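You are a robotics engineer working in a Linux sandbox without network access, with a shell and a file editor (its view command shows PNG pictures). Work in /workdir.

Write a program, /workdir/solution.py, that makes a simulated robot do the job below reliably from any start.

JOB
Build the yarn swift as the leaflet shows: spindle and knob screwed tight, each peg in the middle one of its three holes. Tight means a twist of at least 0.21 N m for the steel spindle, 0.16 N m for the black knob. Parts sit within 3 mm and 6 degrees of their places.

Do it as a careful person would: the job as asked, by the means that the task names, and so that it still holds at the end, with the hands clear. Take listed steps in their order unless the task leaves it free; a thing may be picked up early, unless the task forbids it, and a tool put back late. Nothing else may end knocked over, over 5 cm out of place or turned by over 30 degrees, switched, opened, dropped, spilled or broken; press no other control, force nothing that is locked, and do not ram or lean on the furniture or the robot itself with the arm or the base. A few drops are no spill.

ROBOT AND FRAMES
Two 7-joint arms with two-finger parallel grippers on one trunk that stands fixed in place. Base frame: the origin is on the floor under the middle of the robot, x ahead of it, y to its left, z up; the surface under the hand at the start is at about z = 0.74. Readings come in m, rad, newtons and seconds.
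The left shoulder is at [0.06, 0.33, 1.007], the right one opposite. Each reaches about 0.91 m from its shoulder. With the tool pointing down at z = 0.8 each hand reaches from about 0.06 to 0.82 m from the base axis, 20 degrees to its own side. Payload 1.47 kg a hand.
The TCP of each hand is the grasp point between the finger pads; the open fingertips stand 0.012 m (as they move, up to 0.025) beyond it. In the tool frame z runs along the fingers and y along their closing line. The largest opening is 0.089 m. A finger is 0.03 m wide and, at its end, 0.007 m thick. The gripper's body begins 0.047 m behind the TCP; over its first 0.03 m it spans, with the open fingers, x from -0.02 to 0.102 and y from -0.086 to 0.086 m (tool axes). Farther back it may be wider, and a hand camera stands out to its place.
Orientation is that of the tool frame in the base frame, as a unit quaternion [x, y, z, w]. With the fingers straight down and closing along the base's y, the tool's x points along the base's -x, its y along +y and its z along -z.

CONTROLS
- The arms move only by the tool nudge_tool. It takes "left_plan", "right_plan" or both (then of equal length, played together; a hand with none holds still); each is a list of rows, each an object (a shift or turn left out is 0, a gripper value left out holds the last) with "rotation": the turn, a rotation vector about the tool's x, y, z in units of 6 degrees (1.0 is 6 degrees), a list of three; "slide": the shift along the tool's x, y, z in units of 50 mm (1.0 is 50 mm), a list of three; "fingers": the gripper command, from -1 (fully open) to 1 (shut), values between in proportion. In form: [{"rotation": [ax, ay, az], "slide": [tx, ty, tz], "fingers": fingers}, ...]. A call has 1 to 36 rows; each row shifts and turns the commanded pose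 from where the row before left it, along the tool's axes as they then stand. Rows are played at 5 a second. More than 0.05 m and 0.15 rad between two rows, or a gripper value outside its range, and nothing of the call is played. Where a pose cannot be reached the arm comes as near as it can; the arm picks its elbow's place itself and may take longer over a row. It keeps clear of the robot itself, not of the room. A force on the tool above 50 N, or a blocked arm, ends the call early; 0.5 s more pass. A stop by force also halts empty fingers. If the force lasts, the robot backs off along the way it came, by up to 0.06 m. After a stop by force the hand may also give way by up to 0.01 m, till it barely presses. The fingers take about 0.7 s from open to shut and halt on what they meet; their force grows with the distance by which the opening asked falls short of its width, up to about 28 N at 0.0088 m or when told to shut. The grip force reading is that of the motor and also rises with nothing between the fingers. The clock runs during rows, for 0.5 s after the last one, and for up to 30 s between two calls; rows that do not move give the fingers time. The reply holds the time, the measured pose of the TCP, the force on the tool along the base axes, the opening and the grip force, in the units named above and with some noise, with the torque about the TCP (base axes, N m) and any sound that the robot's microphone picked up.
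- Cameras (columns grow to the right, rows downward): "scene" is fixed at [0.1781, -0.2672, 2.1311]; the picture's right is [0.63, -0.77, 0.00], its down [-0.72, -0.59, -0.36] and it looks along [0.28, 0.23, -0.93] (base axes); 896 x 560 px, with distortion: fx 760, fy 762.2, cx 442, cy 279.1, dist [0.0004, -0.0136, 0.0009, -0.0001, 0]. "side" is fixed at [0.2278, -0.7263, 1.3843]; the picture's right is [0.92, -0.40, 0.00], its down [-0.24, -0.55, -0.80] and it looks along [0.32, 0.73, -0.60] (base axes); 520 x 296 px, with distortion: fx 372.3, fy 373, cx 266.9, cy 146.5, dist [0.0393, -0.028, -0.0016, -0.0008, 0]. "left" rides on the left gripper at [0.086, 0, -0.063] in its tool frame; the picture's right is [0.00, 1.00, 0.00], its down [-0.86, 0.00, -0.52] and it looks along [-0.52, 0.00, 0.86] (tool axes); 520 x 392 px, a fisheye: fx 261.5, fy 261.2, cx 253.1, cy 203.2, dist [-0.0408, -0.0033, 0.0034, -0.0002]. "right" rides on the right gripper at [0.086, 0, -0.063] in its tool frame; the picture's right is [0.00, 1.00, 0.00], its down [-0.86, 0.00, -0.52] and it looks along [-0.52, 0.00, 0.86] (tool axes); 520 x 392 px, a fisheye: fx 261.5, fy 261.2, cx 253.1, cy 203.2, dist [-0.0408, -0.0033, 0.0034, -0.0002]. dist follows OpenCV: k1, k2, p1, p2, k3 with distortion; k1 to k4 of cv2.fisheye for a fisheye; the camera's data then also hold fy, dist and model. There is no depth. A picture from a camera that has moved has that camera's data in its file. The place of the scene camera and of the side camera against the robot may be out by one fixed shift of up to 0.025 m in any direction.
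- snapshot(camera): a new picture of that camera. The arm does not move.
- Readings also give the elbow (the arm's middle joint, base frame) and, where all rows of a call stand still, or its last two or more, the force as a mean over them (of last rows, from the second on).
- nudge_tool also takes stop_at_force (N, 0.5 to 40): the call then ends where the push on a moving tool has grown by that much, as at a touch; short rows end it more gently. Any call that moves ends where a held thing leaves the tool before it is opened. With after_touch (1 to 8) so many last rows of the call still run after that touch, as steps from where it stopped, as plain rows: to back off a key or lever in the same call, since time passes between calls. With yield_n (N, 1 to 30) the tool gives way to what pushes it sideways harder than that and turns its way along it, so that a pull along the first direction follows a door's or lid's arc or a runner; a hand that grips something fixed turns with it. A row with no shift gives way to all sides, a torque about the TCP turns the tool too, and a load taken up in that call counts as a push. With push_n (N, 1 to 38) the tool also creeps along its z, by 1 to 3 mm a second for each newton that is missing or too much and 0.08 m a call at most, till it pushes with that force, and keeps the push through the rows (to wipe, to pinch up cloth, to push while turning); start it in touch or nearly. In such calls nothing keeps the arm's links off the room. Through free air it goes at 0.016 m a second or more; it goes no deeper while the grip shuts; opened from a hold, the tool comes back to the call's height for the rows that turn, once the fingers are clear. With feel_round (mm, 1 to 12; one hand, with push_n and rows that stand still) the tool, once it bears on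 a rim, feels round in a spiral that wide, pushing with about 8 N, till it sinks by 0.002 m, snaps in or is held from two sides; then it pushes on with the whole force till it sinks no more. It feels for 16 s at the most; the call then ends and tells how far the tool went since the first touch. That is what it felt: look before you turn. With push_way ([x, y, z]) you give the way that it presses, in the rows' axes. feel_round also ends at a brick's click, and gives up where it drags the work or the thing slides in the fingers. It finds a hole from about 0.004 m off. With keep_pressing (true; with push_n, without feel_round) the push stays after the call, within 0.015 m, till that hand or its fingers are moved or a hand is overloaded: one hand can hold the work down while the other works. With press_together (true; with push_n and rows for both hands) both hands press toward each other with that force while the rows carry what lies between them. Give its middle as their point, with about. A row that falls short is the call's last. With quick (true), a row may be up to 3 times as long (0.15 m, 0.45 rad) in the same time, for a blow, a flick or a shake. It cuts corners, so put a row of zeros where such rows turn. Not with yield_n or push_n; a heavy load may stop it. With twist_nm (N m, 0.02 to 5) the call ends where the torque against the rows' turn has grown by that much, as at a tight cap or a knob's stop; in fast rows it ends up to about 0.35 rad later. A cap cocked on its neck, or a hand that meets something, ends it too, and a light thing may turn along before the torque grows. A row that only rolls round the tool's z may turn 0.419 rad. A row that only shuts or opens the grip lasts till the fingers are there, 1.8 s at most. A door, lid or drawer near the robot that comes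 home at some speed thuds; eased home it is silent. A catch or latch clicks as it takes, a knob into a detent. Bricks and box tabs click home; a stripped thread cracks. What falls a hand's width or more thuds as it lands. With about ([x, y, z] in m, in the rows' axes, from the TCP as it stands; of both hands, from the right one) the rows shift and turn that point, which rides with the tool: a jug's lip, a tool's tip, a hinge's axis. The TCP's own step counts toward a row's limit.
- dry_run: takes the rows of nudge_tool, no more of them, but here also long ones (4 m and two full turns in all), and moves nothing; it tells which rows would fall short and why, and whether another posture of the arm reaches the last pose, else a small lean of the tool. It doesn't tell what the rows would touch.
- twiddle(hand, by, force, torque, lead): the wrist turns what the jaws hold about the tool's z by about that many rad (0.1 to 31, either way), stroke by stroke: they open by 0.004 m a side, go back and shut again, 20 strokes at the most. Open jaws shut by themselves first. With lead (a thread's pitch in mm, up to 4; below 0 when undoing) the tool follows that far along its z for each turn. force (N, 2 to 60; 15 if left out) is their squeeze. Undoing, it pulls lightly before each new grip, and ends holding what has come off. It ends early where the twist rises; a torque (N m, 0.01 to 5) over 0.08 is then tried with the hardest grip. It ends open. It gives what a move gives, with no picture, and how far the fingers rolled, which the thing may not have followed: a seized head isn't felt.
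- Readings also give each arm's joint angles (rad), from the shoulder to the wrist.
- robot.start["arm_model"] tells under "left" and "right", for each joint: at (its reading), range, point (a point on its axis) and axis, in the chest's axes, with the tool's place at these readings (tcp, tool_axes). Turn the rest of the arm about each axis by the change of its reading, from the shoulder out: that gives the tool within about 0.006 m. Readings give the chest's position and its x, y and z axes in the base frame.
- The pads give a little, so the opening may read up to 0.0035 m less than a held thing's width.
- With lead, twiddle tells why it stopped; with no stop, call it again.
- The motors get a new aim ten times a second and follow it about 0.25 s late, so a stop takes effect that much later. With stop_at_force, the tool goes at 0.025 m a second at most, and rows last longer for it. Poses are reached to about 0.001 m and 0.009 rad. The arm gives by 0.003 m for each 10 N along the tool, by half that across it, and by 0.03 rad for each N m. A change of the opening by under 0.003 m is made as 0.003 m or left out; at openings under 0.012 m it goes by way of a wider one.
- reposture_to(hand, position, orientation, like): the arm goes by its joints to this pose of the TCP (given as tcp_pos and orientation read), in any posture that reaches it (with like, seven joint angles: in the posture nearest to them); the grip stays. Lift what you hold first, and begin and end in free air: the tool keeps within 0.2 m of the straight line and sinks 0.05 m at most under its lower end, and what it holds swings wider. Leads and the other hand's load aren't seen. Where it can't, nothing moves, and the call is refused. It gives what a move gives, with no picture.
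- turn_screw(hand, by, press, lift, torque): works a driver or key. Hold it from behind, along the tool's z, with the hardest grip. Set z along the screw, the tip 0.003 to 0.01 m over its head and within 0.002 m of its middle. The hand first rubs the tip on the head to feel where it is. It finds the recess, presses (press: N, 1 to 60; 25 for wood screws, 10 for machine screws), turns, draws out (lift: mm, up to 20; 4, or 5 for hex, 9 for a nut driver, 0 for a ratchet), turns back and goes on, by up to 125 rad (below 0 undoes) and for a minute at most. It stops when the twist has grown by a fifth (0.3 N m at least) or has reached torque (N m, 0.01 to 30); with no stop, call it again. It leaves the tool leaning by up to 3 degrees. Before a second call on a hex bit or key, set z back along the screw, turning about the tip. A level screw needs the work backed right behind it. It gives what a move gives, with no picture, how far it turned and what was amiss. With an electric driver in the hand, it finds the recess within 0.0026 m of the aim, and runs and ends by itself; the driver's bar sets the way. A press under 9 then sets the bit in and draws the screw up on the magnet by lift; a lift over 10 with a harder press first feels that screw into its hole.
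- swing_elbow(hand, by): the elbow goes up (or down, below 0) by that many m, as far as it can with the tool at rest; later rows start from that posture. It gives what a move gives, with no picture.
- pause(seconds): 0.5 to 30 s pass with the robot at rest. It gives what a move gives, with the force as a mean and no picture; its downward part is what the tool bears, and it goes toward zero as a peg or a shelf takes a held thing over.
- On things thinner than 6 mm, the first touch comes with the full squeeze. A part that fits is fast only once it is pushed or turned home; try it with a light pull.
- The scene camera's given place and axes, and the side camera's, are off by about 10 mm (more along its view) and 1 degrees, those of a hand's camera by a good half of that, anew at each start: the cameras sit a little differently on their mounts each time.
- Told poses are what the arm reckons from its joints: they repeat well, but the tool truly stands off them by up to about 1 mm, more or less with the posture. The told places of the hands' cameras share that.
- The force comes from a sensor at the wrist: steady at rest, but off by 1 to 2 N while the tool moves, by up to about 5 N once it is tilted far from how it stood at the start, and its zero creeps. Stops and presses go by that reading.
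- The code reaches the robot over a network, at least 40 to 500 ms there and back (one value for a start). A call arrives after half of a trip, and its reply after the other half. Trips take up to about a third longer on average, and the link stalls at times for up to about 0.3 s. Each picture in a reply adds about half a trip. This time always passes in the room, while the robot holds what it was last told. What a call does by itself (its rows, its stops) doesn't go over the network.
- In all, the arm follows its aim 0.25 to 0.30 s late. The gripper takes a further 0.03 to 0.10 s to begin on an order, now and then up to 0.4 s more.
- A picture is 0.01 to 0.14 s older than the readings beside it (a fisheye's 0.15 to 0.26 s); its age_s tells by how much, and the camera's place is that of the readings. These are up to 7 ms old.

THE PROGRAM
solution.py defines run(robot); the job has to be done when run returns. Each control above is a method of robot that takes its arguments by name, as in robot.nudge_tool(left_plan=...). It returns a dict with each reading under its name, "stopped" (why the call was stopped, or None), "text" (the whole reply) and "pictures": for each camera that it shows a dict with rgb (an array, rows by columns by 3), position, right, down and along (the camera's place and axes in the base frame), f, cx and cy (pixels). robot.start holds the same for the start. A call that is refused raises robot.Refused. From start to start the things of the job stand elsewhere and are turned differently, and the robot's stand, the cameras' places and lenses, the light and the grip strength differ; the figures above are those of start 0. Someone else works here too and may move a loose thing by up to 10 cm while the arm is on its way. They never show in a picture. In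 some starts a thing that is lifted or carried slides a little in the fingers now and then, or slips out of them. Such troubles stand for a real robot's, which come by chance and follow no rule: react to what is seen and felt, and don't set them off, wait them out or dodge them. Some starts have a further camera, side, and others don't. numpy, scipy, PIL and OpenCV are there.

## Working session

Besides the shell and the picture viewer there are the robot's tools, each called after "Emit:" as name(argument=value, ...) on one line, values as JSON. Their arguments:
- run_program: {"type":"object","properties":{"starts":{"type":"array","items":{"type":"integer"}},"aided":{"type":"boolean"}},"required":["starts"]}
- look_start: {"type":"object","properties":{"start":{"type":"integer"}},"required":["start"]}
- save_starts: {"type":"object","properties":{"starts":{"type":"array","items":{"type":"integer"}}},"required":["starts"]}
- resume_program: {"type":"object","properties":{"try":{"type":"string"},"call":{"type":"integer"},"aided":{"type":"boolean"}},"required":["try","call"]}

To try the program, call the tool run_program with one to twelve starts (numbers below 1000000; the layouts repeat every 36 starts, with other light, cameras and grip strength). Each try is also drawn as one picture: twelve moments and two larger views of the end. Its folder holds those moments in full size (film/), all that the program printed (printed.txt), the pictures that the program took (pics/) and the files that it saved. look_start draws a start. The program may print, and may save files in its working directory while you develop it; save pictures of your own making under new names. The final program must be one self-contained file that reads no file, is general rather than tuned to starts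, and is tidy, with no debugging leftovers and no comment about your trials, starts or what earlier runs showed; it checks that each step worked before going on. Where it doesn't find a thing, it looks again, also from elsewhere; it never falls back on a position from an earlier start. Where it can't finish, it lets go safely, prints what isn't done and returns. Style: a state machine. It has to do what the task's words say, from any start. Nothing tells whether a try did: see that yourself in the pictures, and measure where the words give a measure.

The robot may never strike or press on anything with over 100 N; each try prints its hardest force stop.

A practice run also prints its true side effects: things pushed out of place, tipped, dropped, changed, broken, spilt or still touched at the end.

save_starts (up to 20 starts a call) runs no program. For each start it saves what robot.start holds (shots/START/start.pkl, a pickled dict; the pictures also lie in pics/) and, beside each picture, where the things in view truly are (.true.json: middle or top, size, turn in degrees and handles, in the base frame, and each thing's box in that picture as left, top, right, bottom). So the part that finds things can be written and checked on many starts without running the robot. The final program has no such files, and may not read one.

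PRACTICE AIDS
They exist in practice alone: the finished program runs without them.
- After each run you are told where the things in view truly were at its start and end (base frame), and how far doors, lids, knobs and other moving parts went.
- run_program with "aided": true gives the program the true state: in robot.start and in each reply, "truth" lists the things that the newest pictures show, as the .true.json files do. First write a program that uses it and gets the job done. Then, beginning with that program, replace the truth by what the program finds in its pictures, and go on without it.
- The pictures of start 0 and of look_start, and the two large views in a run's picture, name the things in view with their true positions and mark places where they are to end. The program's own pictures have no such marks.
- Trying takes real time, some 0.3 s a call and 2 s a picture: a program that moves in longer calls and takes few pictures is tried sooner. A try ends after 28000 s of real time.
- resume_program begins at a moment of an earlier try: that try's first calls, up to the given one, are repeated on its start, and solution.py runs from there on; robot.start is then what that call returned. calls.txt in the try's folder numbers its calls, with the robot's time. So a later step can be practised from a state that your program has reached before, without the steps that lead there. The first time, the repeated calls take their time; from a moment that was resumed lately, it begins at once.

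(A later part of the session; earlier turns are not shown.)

```bash
cd /workdir && ls -la . src dev tmp | head -120 && cat src/a_geometry.py
```

```text
.:
total 52
drwxr-xr-x  9 agent agent  4096 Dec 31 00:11 .
drwxr-xr-x 22 root  root   4096 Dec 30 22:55 ..
drwxr-xr-x  2 agent agent  4096 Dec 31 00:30 dev
drwxr-xr-x  2 agent agent  4096 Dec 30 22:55 pics
drwxr-xr-x 25 agent agent  4096 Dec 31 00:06 runs
drwxr-xr-x 38 agent agent  4096 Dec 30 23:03 shots
-rw-r--r--  1 agent agent 10280 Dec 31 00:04 solution.py
drwxr-xr-x  2 agent agent  4096 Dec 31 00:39 src
drwxr-xr-x  3 agent agent  4096 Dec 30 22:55 start0
drwxr-xr-x  2 agent agent  4096 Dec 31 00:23 tmp

dev:
total 148
drwxr-xr-x 2 agent agent  4096 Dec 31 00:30 .
drwxr-xr-x 9 agent agent  4096 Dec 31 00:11 ..
-rw-r--r-- 1 agent agent  3008 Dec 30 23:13 ba1.py
-rw-r--r-- 1 agent agent  1324 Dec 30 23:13 cam.py
-rw-r--r-- 1 agent agent  1526 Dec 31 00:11 colstat.py
-rw-r--r-- 1 agent agent   802 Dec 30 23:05 crop.py
-rw-r--r-- 1 agent agent  2196 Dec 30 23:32 expA.py
-rw-r--r-- 1 agent agent  1416 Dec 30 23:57 expB.py
-rw-r--r-- 1 agent agent  1451 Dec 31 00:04 expC.py
-rw-r--r-- 1 agent agent  3563 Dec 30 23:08 explib.py
-rw-r--r-- 1 agent agent  8804 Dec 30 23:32 head.py
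-rw-r--r-- 1 agent agent 11111 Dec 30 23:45 head2.py
-rw-r--r-- 1 agent agent  1336 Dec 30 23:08 kin.py
-rw-r--r-- 1 agent agent  1346 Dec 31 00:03 layouts.py
-rw-r--r-- 1 agent agent  1678 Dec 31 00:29 lib.py
-rw-r--r-- 1 agent agent  2994 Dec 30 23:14 meas.py
-rw-r--r-- 1 agent agent   750 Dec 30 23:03 mosaic.py
-rw-r--r-- 1 agent agent  1519 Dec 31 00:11 ov1.py
-rw-r--r-- 1 agent agent   500 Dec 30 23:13 showlog.py
-rw-r--r-- 1 agent agent  1709 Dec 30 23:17 startmodel.py
-rw-r--r-- 1 agent agent   591 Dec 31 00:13 t1.py
-rw-r--r-- 1 agent agent   835 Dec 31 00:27 t10.py
-rw-r--r-- 1 agent agent  1614 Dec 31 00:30 t11.py
-rw-r--r-- 1 agent agent   636 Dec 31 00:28 t12.py
-rw-r--r-- 1 agent agent   900 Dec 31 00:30 t2.py
-rw-r--r-- 1 agent agent  1332 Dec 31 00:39 t3.py
-rw-r--r-- 1 agent agent   647 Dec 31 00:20 t4.py
-rw-r--r-- 1 agent agent   396 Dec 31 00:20 t5.py
-rw-r--r-- 1 agent agent  1643 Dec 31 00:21 t6.py
-rw-r--r-- 1 agent agent   509 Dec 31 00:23 t7.py
-rw-r--r-- 1 agent agent  1220 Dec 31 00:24 t8.py
-rw-r--r-- 1 agent agent   991 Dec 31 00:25 t9.py
-rw-r--r-- 1 agent agent   374 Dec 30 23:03 truth.py

src:
total 56
drwxr-xr-x 2 agent agent  4096 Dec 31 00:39 .
drwxr-xr-x 9 agent agent  4096 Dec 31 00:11 ..
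-rw-r--r-- 1 agent agent 12312 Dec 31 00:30 a_geometry.py
-rw-r--r-- 1 agent agent 23671 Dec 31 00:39 b_vision.py
-rw-r--r-- 1 agent agent  7743 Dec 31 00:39 c_arms.py

tmp:
total 36932
drwxr-xr-x 2 agent agent    4096 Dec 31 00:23 .
drwxr-xr-x 9 agent agent    4096 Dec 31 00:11 ..
-rw-r--r-- 1 agent agent   43726 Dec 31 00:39 built.py
-rw-r--r-- 1 agent agent   12389 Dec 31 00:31 cal014.pkl
-rw-r--r-- 1 agent agent     244 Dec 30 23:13 corr004.pkl
-rw-r--r-- 1 agent agent   30143 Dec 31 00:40 known014.pkl
-rw-r--r-- 1 agent agent 1069992 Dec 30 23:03 l.png
-rw-r--r-- 1 agent agent 1238278 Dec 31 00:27 m.png
-rw-r--r-- 1 agent agent 3557079 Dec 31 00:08 m1.png
-rw-r--r-- 1 agent agent 2669736 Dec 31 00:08 m2.png
-rw-r--r-- 1 agent agent 3134320 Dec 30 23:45 m3.png
-rw-r--r-- 1 agent agent 2136057 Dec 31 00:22 s_start0.png
-rw-r--r-- 1 agent agent 2147360 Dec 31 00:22 s_start11.png
-rw-r--r-- 1 agent agent 2361741 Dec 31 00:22 s_start12.png
-rw-r--r-- 1 agent agent 2041043 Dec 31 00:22 s_start2.png
-rw-r--r-- 1 agent agent 2187773 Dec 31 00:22 s_start20.png
-rw-r--r-- 1 agent agent 2087919 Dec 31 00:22 s_start22.png
-rw-r--r-- 1 agent agent 2143619 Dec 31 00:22 s_start25.png
-rw-r--r-- 1 agent agent 2208506 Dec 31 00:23 s_start31.png
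-rw-r--r-- 1 agent agent 2290871 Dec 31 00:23 s_start33.png
-rw-r--r-- 1 agent agent 2103202 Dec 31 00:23 s_start34.png
-rw-r--r-- 1 agent agent 2167640 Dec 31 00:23 s_start7.png
-rw-r--r-- 1 agent agent 2124087 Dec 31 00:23 s_start8.png
"""Builds the yarn swift: feet, spindle, spacer, rings, arms, knob and pegs, in the leaflet's order.

The hand cameras are calibrated on the parts themselves and every part is located by fitting its
outline. Grasps and paths are checked against a model of the table top. A state machine runs the
steps; each step looks before it grips, checks its result, and is taken up again after a mishap.
"""
import itertools
from dataclasses import dataclass
from functools import cached_property, lru_cache

import cv2
import numpy as np
from scipy.spatial.transform import Rotation

MM = 0.001
DEG = np.pi / 180
TABLE = 0.740
UP = np.array([0.0, 0.0, 1.0])
HANDS = ("left", "right")
SIDE = {"left": 1.0, "right": -1.0}
OTHER = {"left": "right", "right": "left"}
WIDEST = 0.0888
PITCH = 1.25 * MM


# ---------------------------------------------------------------------------------------------
# Poses (4 x 4 matrices)
# ---------------------------------------------------------------------------------------------

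def pose(rotation=None, place=(0, 0, 0)):
    result = np.eye(4)
    if rotation is not None:
        result[:3, :3] = rotation
    result[:3, 3] = place
    return result


def shift(x=0.0, y=0.0, z=0.0):
    return pose(place=(x, y, z))


def turn(x=0.0, y=0.0, z=0.0):
    """The pose that turns by the rotation vector (x, y, z)."""
    return pose(cv2.Rodrigues(np.array([x, y, z], float))[0])


def inverse(a):
    return pose(a[:3, :3].T, -a[:3, :3].T @ a[:3, 3])


def apply(a, points):
    return np.asarray(points, float) @ a[:3, :3].T + a[:3, 3]


def moved(a, step):
    """The pose shifted along the base axes."""
    return pose(a[:3, :3], a[:3, 3] + step)


def turned_about(a, centre, angle):
    """The pose turned about the upright line through centre."""
    return shift(*centre) @ turn(z=angle) @ shift(*-np.asarray(centre)) @ a


def rotation_between(a, b):
    """The rotation vector from pose a to pose b, in the axes of a."""
    return Rotation.from_matrix(a[:3, :3].T @ b[:3, :3]).as_rotvec()


def norm(v):
    return np.linalg.norm(v, axis=-1)


def unit(v):
    return v / (norm(v)[..., None] + 1e-12)


def level(angle):
    return np.array([np.cos(angle), np.sin(angle), 0.0])


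def bearing(v):
    return np.arctan2(v[1], v[0])


def wrap(angle, period=2 * np.pi):
    return (angle + period / 2) % period - period / 2


def lean(a):
    """The angle between the pose's z axis and the vertical."""
    return np.arccos(np.clip(a[2, 2], -1, 1))


def pointing_down(heading, tilt=0.0):
    """A tool pose whose camera looks along heading, its fingers tilted that way by tilt."""
    return turn(z=heading) @ turn(y=np.pi - tilt)


# ---------------------------------------------------------------------------------------------
# Shapes
# ---------------------------------------------------------------------------------------------

class Shape:
    """A union of boxes (x0, x1, y0, y1, z0, z1) and drums about z (radius, z0, z1), given in mm.

    Holes (x, y, z, radius, facing) are rims on faces that look up (1) or down (-1) along z.
    """

    def __init__(self, material, boxes=(), drums=(), holes=(), spacing=4.0):
        self.material = material
        self.boxes = np.array(boxes, float).reshape(-1, 3, 2) * MM
        self.drums = np.array(drums, float).reshape(-1, 3) * MM
        self.holes = np.array(holes, float).reshape(-1, 5) * [MM, MM, MM, MM, 1]
        self.spacing = spacing * MM
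        self.hulls = [np.array(list(itertools.product(*box))) for box in self.boxes]
        self.hulls += [np.vstack([self.circle(r, z, 16)[0] for z in ends]) for r, *ends in self.drums]
        self.corners = np.vstack(self.hulls)
        self.middle = (self.corners.min(0) + self.corners.max(0)) / 2
        self.radius = norm(self.corners - self.middle).max()

    @staticmethod
    def circle(radius, z, count):
        """Points on a circle about the z axis, and their tangents."""
        a = (np.arange(count) + 0.5) * 2 * np.pi / count
        return (np.c_[radius * np.cos(a), radius * np.sin(a), np.full(count, z)],
                np.c_[-np.sin(a), np.cos(a), np.zeros(count)])

    def steps(self, low, high, margin=0.0):
        return np.linspace(low + margin, high - margin, int((high - low) / self.spacing) + 2)

    @cached_property
    def skin(self):
        """Points all over the surface."""
        points = [np.array(np.meshgrid(*[self.steps(*span) for span in box])).reshape(3, -1).T
                  for box in self.boxes]
        points += [self.circle(radius, z, 20)[0] for r, *ends in self.drums
                   for z in self.steps(*ends) for radius in (r, r / 2)]
        points = np.vstack(points)
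        return points[self.distance(points) > -0.2 * MM]

    @cached_property
    def edges(self):
        """Points on the sharp edges, their tangents, and which way a hole's rim faces (else 0)."""
        found = []
        for box, axis in itertools.product(self.boxes, range(3)):
            spans = [self.steps(*span, 1.5 * MM) if k == axis else span for k, span in enumerate(box)]
            points = np.array(np.meshgrid(*spans)).reshape(3, -1).T
            found.append((points, np.tile(np.eye(3)[axis], (len(points), 1)), 0))
        for radius, *ends in self.drums:
            found += [(*self.circle(radius, z, int(8 + radius / (0.6 * MM))), 0) for z in ends]
        for x, y, z, radius, facing in self.holes:
            points, tangents = self.circle(radius, z, 16)
            found.append((points + [x, y, 0], tangents, facing))
        return (np.vstack([f[0] for f in found]), np.vstack([f[1] for f in found]),
                np.concatenate([np.full(len(f[0]), f[2]) for f in found]))

    def flanks(self, eye):
        """Points on the lines where the drums turn away from an eye."""
        points = [np.zeros((0, 3))]
        for radius, *ends in self.drums:
            if norm(eye[:2]) > 1.05 * radius:
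                for side in (-1, 1):
                    rim = radius * level(bearing(eye) + side * np.arccos(radius / norm(eye[:2])))
                    points.append(rim + np.outer(self.steps(*ends, 1.0 * MM), UP))
        return np.vstack(points)

    def distance(self, points):
        """The signed distance of each point from the shape."""
        best = np.full(len(points), np.inf)
        excess = [np.abs(points - box.mean(1)) - np.diff(box).T / 2 for box in self.boxes]
        excess += [np.c_[norm(points[:, :2]) - r, np.abs(points[:, 2] - (a + b) / 2) - (b - a) / 2]
                   for r, a, b in self.drums]
        for e in excess:
            best = np.minimum(best, norm(np.maximum(e, 0)) + np.minimum(e.max(1), 0))
        return best

    def cast(self, eye, rays):
        """How far along each ray the shape is hit; infinity for a miss."""
        rays = np.where(np.abs(rays) < 1e-9, 1e-9, rays)
        spans = []
        for box in self.boxes:
            a, b = (box[:, 0] - eye) / rays, (box[:, 1] - eye) / rays
            spans.append((np.minimum(a, b).max(1), np.maximum(a, b).min(1)))
        for radius, low, high in self.drums:
            flat = (rays[:, :2] ** 2).sum(1)
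            centre = -(rays[:, :2] @ eye[:2]) / flat
            square = centre ** 2 - (eye[:2] @ eye[:2] - radius ** 2) / flat
            half = np.where(square > 0, np.sqrt(np.abs(square)), -1.0)
            a, b = (low - eye[2]) / rays[:, 2], (high - eye[2]) / rays[:, 2]
            spans.append((np.maximum(centre - half, np.minimum(a, b)),
                          np.minimum(centre + half, np.maximum(a, b))))
        return np.min([np.where((near < far) & (near > 0), near, np.inf) for near, far in spans], 0)


def bar(material, length, width, height, notch_up, hole_places, hole_radius):
    """A bar with a half-lap notch in its middle."""
    x, y, gap = length / 2, width / 2, width / 2 + 0.5
    bridge = (0, height / 2) if notch_up else (height / 2, height)
    holes = [(0, 0, bridge[1], hole_radius, 1), (0, 0, bridge[0], hole_radius, -1)]
    for place, side in itertools.product(hole_places, (-1, 1)):
        holes += [(side * place, 0, height, hole_radius, 1), (side * place, 0, 0, hole_radius, -1)]
    return Shape(material, holes=holes, spacing=5.0, boxes=[
        (-x, -gap, -y, y, 0, height), (gap, x, -y, y, 0, height), (-gap, gap, -y, y, *bridge)])


def sleeve(material, radius, height):
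    return Shape(material, drums=[(radius, 0, height)], holes=[(0, 0, height, 4.2, 1), (0, 0, 0, 4.2, -1)])


# Each part's origin is the middle of its underside as it sits in the finished swift.
SHAPES = {
    "beech foot": bar("beech", 200, 38, 26, True, (), 4.35),
    "walnut foot": bar("walnut", 200, 38, 26, False, (), 4.35),
    "beech arm": bar("beech", 330, 28, 18, True, (70, 110, 150), 4.2),
    "walnut arm": bar("walnut", 330, 28, 18, False, (70, 110, 150), 4.2),
    "spacer": sleeve("walnut", 14, 26),
    "ring": sleeve("brass", 13.5, 8),
    "spindle": Shape("steel", drums=[(3.8, 0, 21), (15, 21, 37), (4, 37, 108)], spacing=3.0),
    "knob": Shape("black", drums=[(10, 0, 6), (14.6, 6, 20)]),
    "peg": Shape("beech", drums=[(3.9, 0, 15), (7, 15, 86), (8.2, 86, 90.5), (5.8, 90.5, 93.5)]),
    "block": Shape("beech", boxes=[(-82.5, 82.5, -47.5, 47.5, 0, 26)], holes=[(55, 0, 26, 4.55, 1)], spacing=5.0),
    "leaflet": Shape("paper", boxes=[(0, 3, -210, 210, 0, 282)], spacing=10.0),
}
LEAFLET_LEAN = 20 * DEG
PEG_SOCKETS = [np.array([x, y, 11]) * MM for x in (-50, 0) for y in (-25, 25)]
PEG_RADIUS = 110 * MM
FINGERTIPS = Shape("black", spacing=1.5, boxes=[
    (-x, x, *sorted((side * inner, side * outer)), -22, tip) for side in (-1, 1)
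    for x, inner, outer, tip in ((14.2, 44.4, 46.4, 10.8), (15, 46.4, 52, 10.7))])


def fingertip(opening):
    """How far the fingertips stand beyond the TCP; the fingers swing on links."""
    return np.sqrt(0.055 ** 2 - (0.035465 - (WIDEST - opening) / 2) ** 2) - 0.030039


@lru_cache(maxsize=None)
def gripper_shape(opening_mm):
    half, tip = opening_mm / 2, fingertip(opening_mm * MM) / MM
    boxes = [(-20, 30, -48, 48, -77, -47), (-38, 40, -48, 48, -150, -77), (-58, -33, -22, 22, -122, -78),
             (73, 110, -18, 18, -100, -62), (30, 85, -12, 12, -125, -85)]
    for side in (-1, 1):
        for x, inner, outer, low, high in ((15, 0, 7, tip - 12, tip), (15, 0, 13, tip - 45, tip - 12),
                                           (17, 0, 25, tip - 64, tip - 42), (18, 5, 42, -88, tip - 64)):
            boxes.append((-x, x, *sorted((side * (half + inner), side * (half + outer))), low, high))
    return Shape("black", boxes=boxes, drums=[(48, -270, -150)], spacing=10.0)


def gripper(opening):
    """The gripper with its camera and the wrist, in the tool frame."""
    return gripper_shape(int(round(min(max(opening, 0.0), WIDEST) / MM)))


@dataclass(eq=False)
class Body:
    """A shape at a pose. A part's kind is its key in SHAPES."""
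    kind: str
    shape: Shape
    pose: np.ndarray

    @property
    def place(self):
        return self.pose[:3, 3]

    @property
    def middle(self):
        return apply(self.pose, self.shape.middle)

    def at(self, new_pose):
        return Body(self.kind, self.shape, new_pose)

    def skin(self):
        return apply(self.pose, self.shape.skin)

    def distance(self, points):
        return self.shape.distance(apply(inverse(self.pose), points))

    def cast(self, eye, rays):
        return self.shape.cast(apply(inverse(self.pose), eye), rays @ self.pose[:3, :3])


def part(kind, part_pose):
    return Body(kind, SHAPES[kind], part_pose)


def resting(kind, attitude):
    """The pose of a part that lies in that attitude, its middle over the origin, on z = 0."""
    shape = SHAPES[kind]
    middle = apply(attitude, shape.middle)
    return shift(-middle[0], -middle[1], -apply(attitude, shape.corners)[:, 2].min()) @ attitude


# The ways in which each part can lie; the first is the usual one.
BAR_ATTITUDES = [np.eye(4), turn(x=np.pi), turn(x=np.pi / 2)]
ATTITUDES = {kind: BAR_ATTITUDES for kind in SHAPES if kind.endswith(("foot", "arm"))}
ATTITUDES.update({
    "spacer": [np.eye(4), turn(y=np.pi / 2)],
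    "ring": [np.eye(4), turn(y=np.pi / 2)],
    "knob": [np.eye(4), turn(y=np.pi), turn(y=np.pi / 2)],
    "spindle": [turn(y=98.5 * DEG), np.eye(4)],
    "peg": [turn(y=88.8 * DEG)],
    "block": [np.eye(4)],
})
```

```bash
cd /workdir && cat src/b_vision.py
```

```text
# ---------------------------------------------------------------------------------------------
# Pictures
# ---------------------------------------------------------------------------------------------

WARM = ("beech", "walnut", "brass")


def ramp(value, low, high):
    return np.clip((value - low) / (high - low), 0, 1).astype(np.float32)


def sample(image, pixels):
    pixels = np.asarray(pixels, np.float32)
    return cv2.remap(image, pixels[..., 0], pixels[..., 1], cv2.INTER_LINEAR, borderMode=cv2.BORDER_REPLICATE)


def told_mount(picture, tool_pose):
    """The camera's pose in the tool frame, as the robot tells it."""
    axes = Rotation.from_matrix(np.c_[picture["right"], picture["down"], picture["along"]]).as_matrix()
    return inverse(tool_pose) @ pose(axes, picture["position"])


class View:
    """A hand camera's picture, with the grippers as they stood when it was taken."""

    def __init__(self, picture, hand, mount, grippers):
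        self.hand, self.grippers = hand, grippers
        self.tool = grippers[HANDS.index(hand)].pose
        self.pose = self.tool @ mount
        self.focal = np.array([picture["f"], picture.get("fy", picture["f"])])
        self.centre = np.array([picture["cx"], picture["cy"]])
        self.lens = np.r_[picture["dist"][3::-1], 1.0]
        self.rgb = cv2.GaussianBlur(np.asarray(picture["rgb"], np.float32), (0, 0), 0.6)
        self.size = np.array(self.rgb.shape[1::-1])
        self.classify()

    @property
    def eye(self):
        return self.pose[:3, 3]

    def pixels(self, points, camera=None):
        q = apply(inverse(self.pose if camera is None else camera), points)
        off_axis = norm(q[..., :2]) + 1e-12
        angle = np.arctan2(off_axis, q[..., 2])
        return q[..., :2] * (angle * np.polyval(self.lens, angle ** 2) / off_axis)[..., None] * self.focal + self.centre

    def rays(self, pixels):
        q = (pixels - self.centre) / self.focal
        reach = angle = norm(q) + 1e-12
        for _ in range(6):
            angle = reach / np.polyval(self.lens, angle ** 2)
        local = np.concatenate([q * (np.sin(angle) / reach)[..., None], np.cos(angle)[..., None]], -1)
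        return local @ self.pose[:3, :3].T

    def shows(self, pixels, margin=4):
        inside = ((pixels > margin) & (pixels < self.size - 1 - margin)).all(-1)
        return inside & (norm((pixels - self.centre) / self.focal) < 0.98)

    @cached_property
    def grain(self):
        """The strength of the edge at each pixel, times the cosine and sine of twice its direction."""
        down, right = np.gradient(np.log(cv2.GaussianBlur(self.rgb, (0, 0), 0.7) + 8), axis=(0, 1))
        strength = (right ** 2 + down ** 2).sum(2) + 0.04 ** 2
        return np.dstack([(right ** 2 - down ** 2).sum(2), 2 * (right * down).sum(2)]) * (self.open / strength)[..., None]

    def classify(self):
        """Sorts the pixels into materials by their tint against the table's."""
        logs = np.log(cv2.GaussianBlur(self.rgb, (0, 0), 0.7) + 4)
        orange, red = logs[..., 0] - logs[..., 2], logs[..., 0] - logs[..., 1]
        rows, columns = np.mgrid[2:self.size[1]:4, 2:self.size[0]:4]
        grid = np.stack([columns, rows], -1)
        rays = self.rays(grid)
        hidden = np.any([np.isfinite(body.cast(self.eye, rays.reshape(-1, 3))) for body in self.grippers], 0)
        hidden = cv2.dilate(hidden.reshape(rows.shape).astype(np.uint8), np.ones((5, 5)))
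        self.open = 1 - cv2.resize(hidden.astype(np.float32), tuple(self.size))
        spots = self.eye + rays * ((TABLE - self.eye[2]) / np.minimum(rays[..., 2], -0.01))[..., None]
        table = (self.shows(grid) & (hidden == 0) & (orange[rows, columns] < 0.42)
                 & (np.abs(spots[..., 0] - 0.53) < 0.25) & (np.abs(spots[..., 1]) < 0.36))
        tints = [np.median(t[rows, columns][table]) for t in (orange, red)] if table.sum() > 300 else (0.12, 0.02)
        orange, red = orange - tints[0], red - tints[1]
        self.warmth = self.rgb[..., 0] - np.float32(np.exp(tints[0] + 0.05)) * self.rgb[..., 2]
        warm = ramp(orange, 0.28, 0.45)
        walnut = ramp(red - 0.10 - 0.37 * orange, -0.02, 0.02)
        brass = ramp(0.30 * orange - red, -0.03, 0.03)
        self.light = logs[..., 1]
        self.materials = {"warm": warm, "walnut": warm * walnut, "brass": warm * brass,
                          "beech": warm * (1 - walnut) * (1 - brass),
                          "coloured": np.maximum(warm, ramp(np.maximum(np.abs(red), -orange), 0.25, 0.4))}


# ---------------------------------------------------------------------------------------------
# Fitting a part's outline to pictures
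# ---------------------------------------------------------------------------------------------

@dataclass
class Trace:
    """Points of a part's outline in one view, and where the picture has its edges beside them."""
    view: View
    points: np.ndarray
    outward: np.ndarray
    normals: np.ndarray
    edges: np.ndarray
    found: np.ndarray

    def misses(self, part_pose, camera=None):
        """How many pixels each point lies outside of its edge."""
        return (self.view.pixels(apply(part_pose, self.points), camera) * self.normals).sum(1) - self.edges


def outline(view, body, others):
    """The part's visible outline and hole rims.

    Gives the points and their outward directions in the part's frame, the same in the picture,
    and which of them are on rims.
    """
    shape, eye = body.shape, apply(inverse(body.pose), view.eye)
    points, tangents, facing = shape.edges
    flanks = shape.flanks(eye)
    points, tangents = np.vstack([points, flanks]), np.vstack([tangents, np.tile(UP, (len(flanks), 1))])
    facing = np.r_[facing, np.zeros(len(flanks))]
    depth, rays = norm(points - eye), unit(points - eye)
    across = unit(np.cross(rays, tangents))
    ahead, behind = (shape.cast(eye, rays + side * 2e-4 * across) for side in (1, -1))
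    rim = (facing * rays[:, 2] < -0.3) & (ahead > depth - 0.5 * MM)
    keep = rim | ((facing == 0) & (np.isfinite(ahead) != np.isfinite(behind)))
    sign = np.where(rim, np.sign((across * np.cross(UP, tangents)).sum(1)), np.where(np.isfinite(ahead), -1, 1))
    points, rim, depth, outward = points[keep], rim[keep], depth[keep], (across * sign[:, None])[keep]
    rays, across = rays[keep] @ body.pose[:3, :3].T, outward @ body.pose[:3, :3].T
    pixels = view.pixels(view.eye + rays)
    along = unit(view.pixels(view.eye + rays + 1e-3 * np.cross(across, rays)) - pixels)
    normals = along[:, ::-1] * [1, -1]
    normals *= np.sign(((view.pixels(view.eye + rays + 1e-3 * across) - pixels) * normals).sum(1))[:, None]

    keep = view.shows(pixels)
    inner, outer = unit(rays - 0.008 * across), unit(rays + 0.012 * across)
    for other in others + (view.grippers if body.kind != "fingertips" else []):
        towards = other.middle - view.eye
        if other is body or not keep.any() or norm(np.cross(rays[keep], towards)).min() > other.shape.radius + 0.01:
            continue
        beside = other.cast(view.eye, outer)
        keep &= np.minimum(other.cast(view.eye, inner), beside) > depth
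        alike = {shape.material, other.shape.material}
        if alike <= set(WARM) or alike == {"black"}:
            keep &= rim | np.isinf(beside)
    return points[keep], outward[keep], pixels[keep], normals[keep], rim[keep]


def trace(view, body, others, reach):
    """Looks for the part's edges within reach pixels of where they should be."""
    points, outward, pixels, normals, rim = outline(view, body, others)
    if len(points) < 6:
        return None
    offsets = np.arange(-reach - 2.5, reach + 2.51, 0.5)
    spots = pixels[:, None] + normals[:, None] * offsets[:, None]
    rgb = sample(view.rgb, spots)

    def fall(profile):
        return profile[:, :-4] - profile[:, 4:]

    if body.shape.material in WARM:
        warmth = sample(view.warmth, spots)
        rough = np.where(rim[:, None], fall(np.log(rgb[..., 0] + 20)) / 0.2, fall(warmth / (rgb[..., 0] + 30)) / 0.08)
        fine = fall(warmth)
    elif body.shape.material == "black":
        rough, fine = -fall(np.log(rgb[..., 0] + 8)) / 0.09, -fall(rgb[..., 0])
    else:
        rough = fine = np.abs(fall(np.log(rgb + 8))).max(-1) / 0.06
    offsets = offsets[2:-2]
    peak = (rough[:, 3:-3] >= rough[:, 2:-4]) & (rough[:, 3:-3] >= rough[:, 4:-2])
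    merit = np.minimum(rough[:, 3:-3], 2.0) * peak * np.exp(-0.5 * (offsets[3:-3] / reach) ** 2)
    best = merit.argmax(1) + 3
    rows = np.arange(len(best))
    window = best[:, None] + np.arange(-3, 4)
    mass = fine[rows[:, None], window]
    mass = np.maximum(mass - 0.5 * mass.max(1, keepdims=True), 0) + 1e-9
    where = (mass * offsets[window]).sum(1) / mass.sum(1)
    found = (rough[rows, best] > 1) & (merit.max(1) > 0)
    return Trace(view, points, outward, normals, (pixels * normals).sum(1) + where, found)


def solve(errors, traces, spread, tolerance, x):
    """A robust least-squares step from x. errors(x): the traces' errors; spread: x's prior about zero."""
    weights = np.concatenate([t.found * min(1.0, 30 / max(t.found.sum(), 1)) / 0.4 ** 2 for t in traces])
    start = errors(x)
    slopes = np.array([(errors(x + 1e-3 * step) - start) / 1e-3 for step in np.diag(spread)]).T
    step = np.zeros(len(x))
    for scale in tolerance * np.array([4, 2, 1, 1, 1]):
        weighed = slopes.T * weights / (1 + ((start + slopes @ step) / scale) ** 2) ** 2
        step = -np.linalg.solve(weighed @ slopes + np.eye(len(x)), weighed @ start + x / spread)
    return x + step * spread


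@dataclass
class Match:
    """A fitted part. share: how much of its outline the pictures bear out, in the worst direction."""
    body: Body
    share: float
    count: int
    shown: int

    def __bool__(self):
        return bool(self.share > (0.42 if self.body.shape.material in ("steel", "paper") else 0.5) and self.count >= 12)


def judge(body, views, others, riders=()):
    agree, weights = [np.zeros(0)], [np.zeros((0, 3))]
    for each, view in itertools.product([body, *riders], views):
        if t := trace(view, each, others, 3):
            agree.append(t.found * ramp(np.abs(t.misses(each.pose)), 2.2, 1.0))
            weights.append((t.outward @ each.pose[:3, :3].T @ body.pose[:3, :3]) ** 2)
    agree, weights = np.concatenate(agree), np.vstack(weights)
    shares = (agree @ weights + 4 * agree.sum() / max(len(agree), 1)) / (weights.sum(0) + 4)
    return Match(body, shares.min(), int(agree.sum()), len(agree))


def fit(body, views, others, spread, axes=None, reaches=(8, 5, 3, 3), riders=()):
    """Fits a part, and riders that are joined to it, to the views.

    spread: how far it may shift (mm) along, and turn (degrees) about, each of the axes.
    """
    spread = np.r_[np.array(spread) * [MM, MM, MM, DEG, DEG, DEG], 0.3] + 1e-7
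    frame, group = pose(axes, body.middle), [body, *riders]
    others = [other for other in others if other not in group]

    def change(y):
        return frame @ shift(*y[:3]) @ turn(*y[3:6]) @ inverse(frame)

    def errors(y):
        move = change(y)
        return np.concatenate([t.misses(move @ each.pose) + y[6] for each, t in traces])

    x = np.zeros(7)
    for reach in (*reaches, None):
        now = [each.at(change(x) @ each.pose) for each in group]
        traces = [(each, t) for each, placed in zip(group, now) for view in views
                  if reach and (t := trace(view, placed, others + now, reach))]
        if not traces:
            return judge(now[0], views, others + now, now[1:])
        x = solve(errors, [t for _, t in traces], spread, 0.25 * reach, x)


LYING = (15, 15, 0, 0, 0, 8)


# ---------------------------------------------------------------------------------------------
# Searching the table
# ---------------------------------------------------------------------------------------------

CELL = 2 * MM
WHOLE_TABLE = np.array([[0.15, -0.62], [1.0, 0.62]])


class Plan:
    """The views laid onto a level plane, as maps whose rows run along x and columns along y."""

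    def __init__(self, views, bounds, height, known):
        self.origin = np.maximum(bounds[0], WHOLE_TABLE[0])
        counts = np.maximum(np.ceil((np.minimum(bounds[1], WHOLE_TABLE[1]) - self.origin) / CELL), 2).astype(int)
        self.spots = np.dstack([*(np.mgrid[:counts[0], :counts[1]] * CELL + self.origin[:, None, None]),
                                np.full(counts, height)])
        self.layers = []
        for view in views:
            pixels = view.pixels(self.spots)
            steep = (view.eye[2] - height) / norm(self.spots - view.eye)
            weight = (view.shows(pixels) * sample(view.open, pixels) * ramp(steep, 0.4, 1.0) ** 2).astype(np.float32)
            taken = np.zeros(counts, np.uint8)
            for body in known:
                for hull in body.shape.hulls:
                    corners = apply(body.pose, hull)
                    stretch = (view.eye[2] - height) / np.maximum(view.eye[2] - corners[:, 2:], 0.01)
                    cells = ((view.eye + (corners - view.eye) * stretch)[:, :2] - self.origin) / CELL
                    cv2.fillConvexPoly(taken, cv2.convexHull(np.rint(cells[:, ::-1]).astype(np.int32)), 1)
            if weight.any():
                self.layers.append((view, pixels, weight, 1 - cv2.dilate(taken, np.ones((3, 3)))))

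    def evidence(self, material):
        """From 0 to 1, how much each cell looks like the material and belongs to no known part."""
        total, weights = (np.zeros(self.spots.shape[:2], np.float32) for _ in range(2))
        for view, pixels, weight, free in self.layers:
            if material in view.materials:
                looks = sample(view.materials[material], pixels)
            else:
                light = sample(view.light, pixels)
                looks = 1 - cv2.dilate(sample(view.materials["coloured"], pixels), np.ones((3, 3)))
                if material == "black":
                    looks *= ramp(cv2.morphologyEx(light, cv2.MORPH_BLACKHAT, np.ones((25, 25))), 0.08, 0.35)
                elif material == "steel":
                    closed, opened = (cv2.morphologyEx(light, op, np.ones((7, 7))) for op in (cv2.MORPH_CLOSE, cv2.MORPH_OPEN))
                    looks *= ramp(closed - opened, 0.06, 0.4)
                else:
                    looks *= ramp(np.roll(light, -2, 0) - np.roll(light, 2, 0), 0.08, 0.3)
            total += weight * looks * free
            weights += weight * (0.15 + 0.85 * free)
        return total / (weights + 0.02)


def stencil(body):
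    """A filter that rewards the body's footprint and marks down the band around it."""
    half = int(body.shape.radius / CELL) + 7
    inside = np.zeros((2 * half + 1, 2 * half + 1), np.uint8)
    for hull in body.shape.hulls:
        cells = apply(body.pose, hull)[:, 1::-1] / CELL + half
        cv2.fillConvexPoly(inside, cv2.convexHull(np.rint(cells * 16).astype(np.int32)), 1, shift=4)
    away = cv2.distanceTransform(1 - inside, cv2.DIST_L2, 3)
    band = (away > 2) & (away <= 6)
    return (inside / inside.sum() - 0.7 * band / band.sum()).astype(np.float32)


def headings(kind, attitude):
    """The turns about the vertical that make a part in this attitude look different."""
    shape = SHAPES[kind]
    if len(shape.drums) and abs(attitude[2, 2]) > 0.99:
        return [0.0]
    both_ways = kind in ("spindle", "peg", "knob", "block")
    return np.arange(0, 360 if both_ways else 180, 4 if shape.radius > 0.07 else 12) * DEG


def candidates(kind, attitude, views, known, bounds, floor, most):
    """The likeliest poses for a part that lies in this attitude on a surface at height floor."""
    lying = part(kind, resting(kind, attitude))
    top = apply(lying.pose, lying.shape.corners)[:, 2].max()
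    plan = Plan(views, bounds, floor + (0.03 if top > 0.05 else 0.45 * top if kind == "spindle" else 0.8 * top), known)
    evidence = plan.evidence(lying.shape.material)
    best, yaw = np.zeros_like(evidence), np.zeros_like(evidence)
    for angle in headings(kind, attitude):
        merit = cv2.filter2D(evidence, -1, stencil(lying.at(turn(z=angle) @ lying.pose)), borderType=cv2.BORDER_CONSTANT)
        yaw[merit > best] = angle
        best = np.maximum(best, merit)
    found = []
    while len(found) < most and best.max() > 0.15:
        row, column = np.unravel_index(best.argmax(), best.shape)
        found.append(shift(*plan.spots[row, column, :2], floor) @ turn(z=yaw[row, column]) @ lying.pose)
        cv2.circle(best, (int(column), int(row)), 10, 0, -1)
    return found


def search_clutter(views, known):
    """Points over whatever coloured thing is on the table and is none of the known ones."""
    plan = Plan(views, WHOLE_TABLE, TABLE + 0.02, known)
    cells = cv2.morphologyEx((plan.evidence("coloured") > 0.5).astype(np.uint8), cv2.MORPH_OPEN, np.ones((7, 7)))
    return plan.spots[cells > 0] + 0.04 * UP


def sweep(body, views, reach):
    """The body shifted, within reach, to where its outline lies best along edges, and how well."""
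    steps = np.arange(-reach, reach + MM, CELL)
    steps = np.array(np.meshgrid(steps, steps, [0.0])).reshape(3, -1).T
    merit = np.zeros(len(steps))
    for view in views:
        points, _, _, normals, _ = (a[::2] for a in outline(view, body, []))
        if len(points):
            grain = sample(view.grain, view.pixels(apply(body.pose, points) + steps[:, None]))
            merit += (grain * np.c_[normals[:, 0] ** 2 - normals[:, 1] ** 2, 2 * normals.prod(1)]).sum((1, 2))
    return merit.max(), body.at(moved(body.pose, steps[merit.argmax()]))


def best_swept(guesses, views, reach, most):
    swept = sorted((sweep(guess, views, reach) for guess in guesses), key=lambda result: -result[0])
    return [body for _, body in swept[:most]]


def nearest(views, place, count):
    """The views that show the place from closest by."""
    showing = [view for view in views if view.shows(view.pixels(place), 15)]
    return sorted(showing, key=lambda view: norm(view.eye - place))[:count]


def around(place, reach):
    return np.array([place[:2] - reach, place[:2] + reach])


def best_of(matches, known):
    matches = [m for m in matches if m and all(overlap(m.body, other) < 4 * MM for other in known)]
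    return max(matches, key=lambda m: m.share * m.count ** 0.25).body if matches else None


def search(kind, attitudes, views, known, bounds=WHOLE_TABLE, floor=TABLE, most=3):
    """The best fitting part of this kind that is not among the known ones, or None."""
    guesses = [part(kind, guess) for attitude in attitudes
               for guess in candidates(kind, attitude, views, known, bounds, floor, most)]
    if kind not in ("spindle", "peg"):
        return best_of([fit(guess, views, known, LYING) for guess in guesses], known)
    matches = []
    for guess in guesses:
        turns = [guess.at(turned_about(guess.pose, guess.middle, (end + angle) * DEG))
                 for end in (0, 180) for angle in range(-15, 16, 5)]
        matches += [fit(body, views, known, LYING, reaches=(4, 3, 3))
                    for body in best_swept(turns, nearest(views, guess.middle, 3), 16 * MM, 2)]
    return best_of(matches, known)


def search_spindle_at(block, views, known):
    """The spindle where it stands with its collar on the block or lies beside it, or None."""
    guesses = [part("spindle", block.pose @ shift(x * MM, y * MM, 5 * MM)) for x in range(-80, 81, 40) for y in (-40, 0, 40)]
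    guesses = best_swept(guesses, nearest(views, block.middle, 3), 22 * MM, 4)
    matches = [fit(guess, views, known, (6, 6, 0.5, 3, 3, 0), reaches=(5, 4, 3, 3)) for guess in guesses]
    lying = search("spindle", ATTITUDES["spindle"][:1], views, known, around(block.place, 0.22))
    return best_of(matches + ([judge(lying, views, known)] if lying else []), known)


def search_leaflet(views, known):
    """The leaflet, found by its long bright lower edge at the back of the table, or None."""
    plan = Plan(views, WHOLE_TABLE, TABLE, known)
    evidence = plan.evidence("paper")
    guesses = []
    for angle in np.arange(-20, 21) * DEG:
        line = np.zeros((221, 221), np.float32)
        end = np.rint(105 * level(angle)[:2] * [1, -1]).astype(int)
        cv2.line(line, (110 - end).tolist(), (110 + end).tolist(), 1.0, 2)
        merit = cv2.filter2D(evidence, -1, line / line.sum(), borderType=cv2.BORDER_CONSTANT)
        merit[plan.spots[..., 0] < 0.6] = 0
        spot = plan.spots[np.unravel_index(merit.argmax(), merit.shape)]
        guesses.append((merit.max(), shift(*spot) @ turn(z=angle) @ turn(y=LEAFLET_LEAN)))
    guess = max(guesses, key=lambda g: g[0])[1]
    matches = [fit(part("leaflet", guess @ shift(y=aside)), views, known, LYING) for aside in (0, -0.02, 0.02)]
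    best = max(matches, key=lambda m: m.count)
    return best.body if best else None


def search_block(views, known, bounds=WHOLE_TABLE):
    """The peg block, its spare hole toward its x, or None."""
    block = search("block", ATTITUDES["block"], views, known, bounds, most=2)
    if block is None:
        return None
    both = [block, block.at(block.pose @ turn(z=np.pi))]
    spots = np.vstack([apply(body.pose, body.shape.holes[:, :3]) for body in both])
    lights = [sample(view.light, view.pixels(spots)[None])[0] for view in views
              if view.shows(view.pixels(spots)).all() and sample(view.open, view.pixels(spots)[None]).all()]
    return both[np.mean(lights, 0).argmin()] if lights else None


def overlap(body, other):
    """How deep two bodies reach into each other; below zero, the gap between them."""
    gap = norm(body.middle - other.middle) - body.shape.radius - other.shape.radius
    return -gap if gap > 0.03 else -other.distance(body.skin()).min()


def calibrate(views, bars, told):
    """Corrects the told mounts of both cameras by views of lying bars and of the open fingertips.

    The views and the bars are moved to suit.
    """
    spread = np.r_[np.tile([5 * MM, 5 * MM, 12 * MM] + [0.7 * DEG] * 3, 2), np.tile([0.02, 0.02, 0.1], len(bars)), 0.3]
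    first = [body.pose for body in bars]

    def unpack(y):
        return ({hand: told[hand] @ shift(*step[:3]) @ turn(*step[3:]) for hand, step in zip(HANDS, y[:12].reshape(2, 6))},
                [shift(*step[:2]) @ turned_about(start, start[:3, 3], step[2])
                 for start, step in zip(first, y[12:-1].reshape(-1, 3))])

    def errors(y):
        mounts, poses = unpack(y)
        return np.concatenate([t.misses(t.view.tool, t.view.tool @ mounts[t.view.hand]) if k is None else
                               t.misses(poses[k], t.view.tool @ mounts[t.view.hand]) + y[-1] for k, t in traces])

    x = np.zeros(len(spread))
    for reach in (14, 12, 9, 6, 5, 4, 3, 3, None):
        mounts, poses = unpack(x)
        for view in views:
            view.pose = view.tool @ mounts[view.hand]
        for body, new_pose in zip(bars, poses):
            body.pose = new_pose
        if reach:
            traces = [(k, trace(view, body, bars, reach)) for k, body in enumerate(bars) for view in views]
            if reach <= 6:
                traces += [(None, trace_fingertips(view, reach + 2)) for view in views]
            traces = [(k, t) for k, t in traces if t]
            x = solve(errors, [t for _, t in traces], spread, 0.25 * reach, x)
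    return mounts


def trace_fingertips(view, reach):
    """The edges of the camera's own fingertips, fully open."""
    t = trace(view, Body("fingertips", FINGERTIPS, view.tool), [], reach)
    if t:
        x, y, z = t.points.T
        t.found &= (z > 1 * MM) | ((np.abs(y) < 45 * MM) & (x < 0) & (z > -18 * MM))
    return t
```

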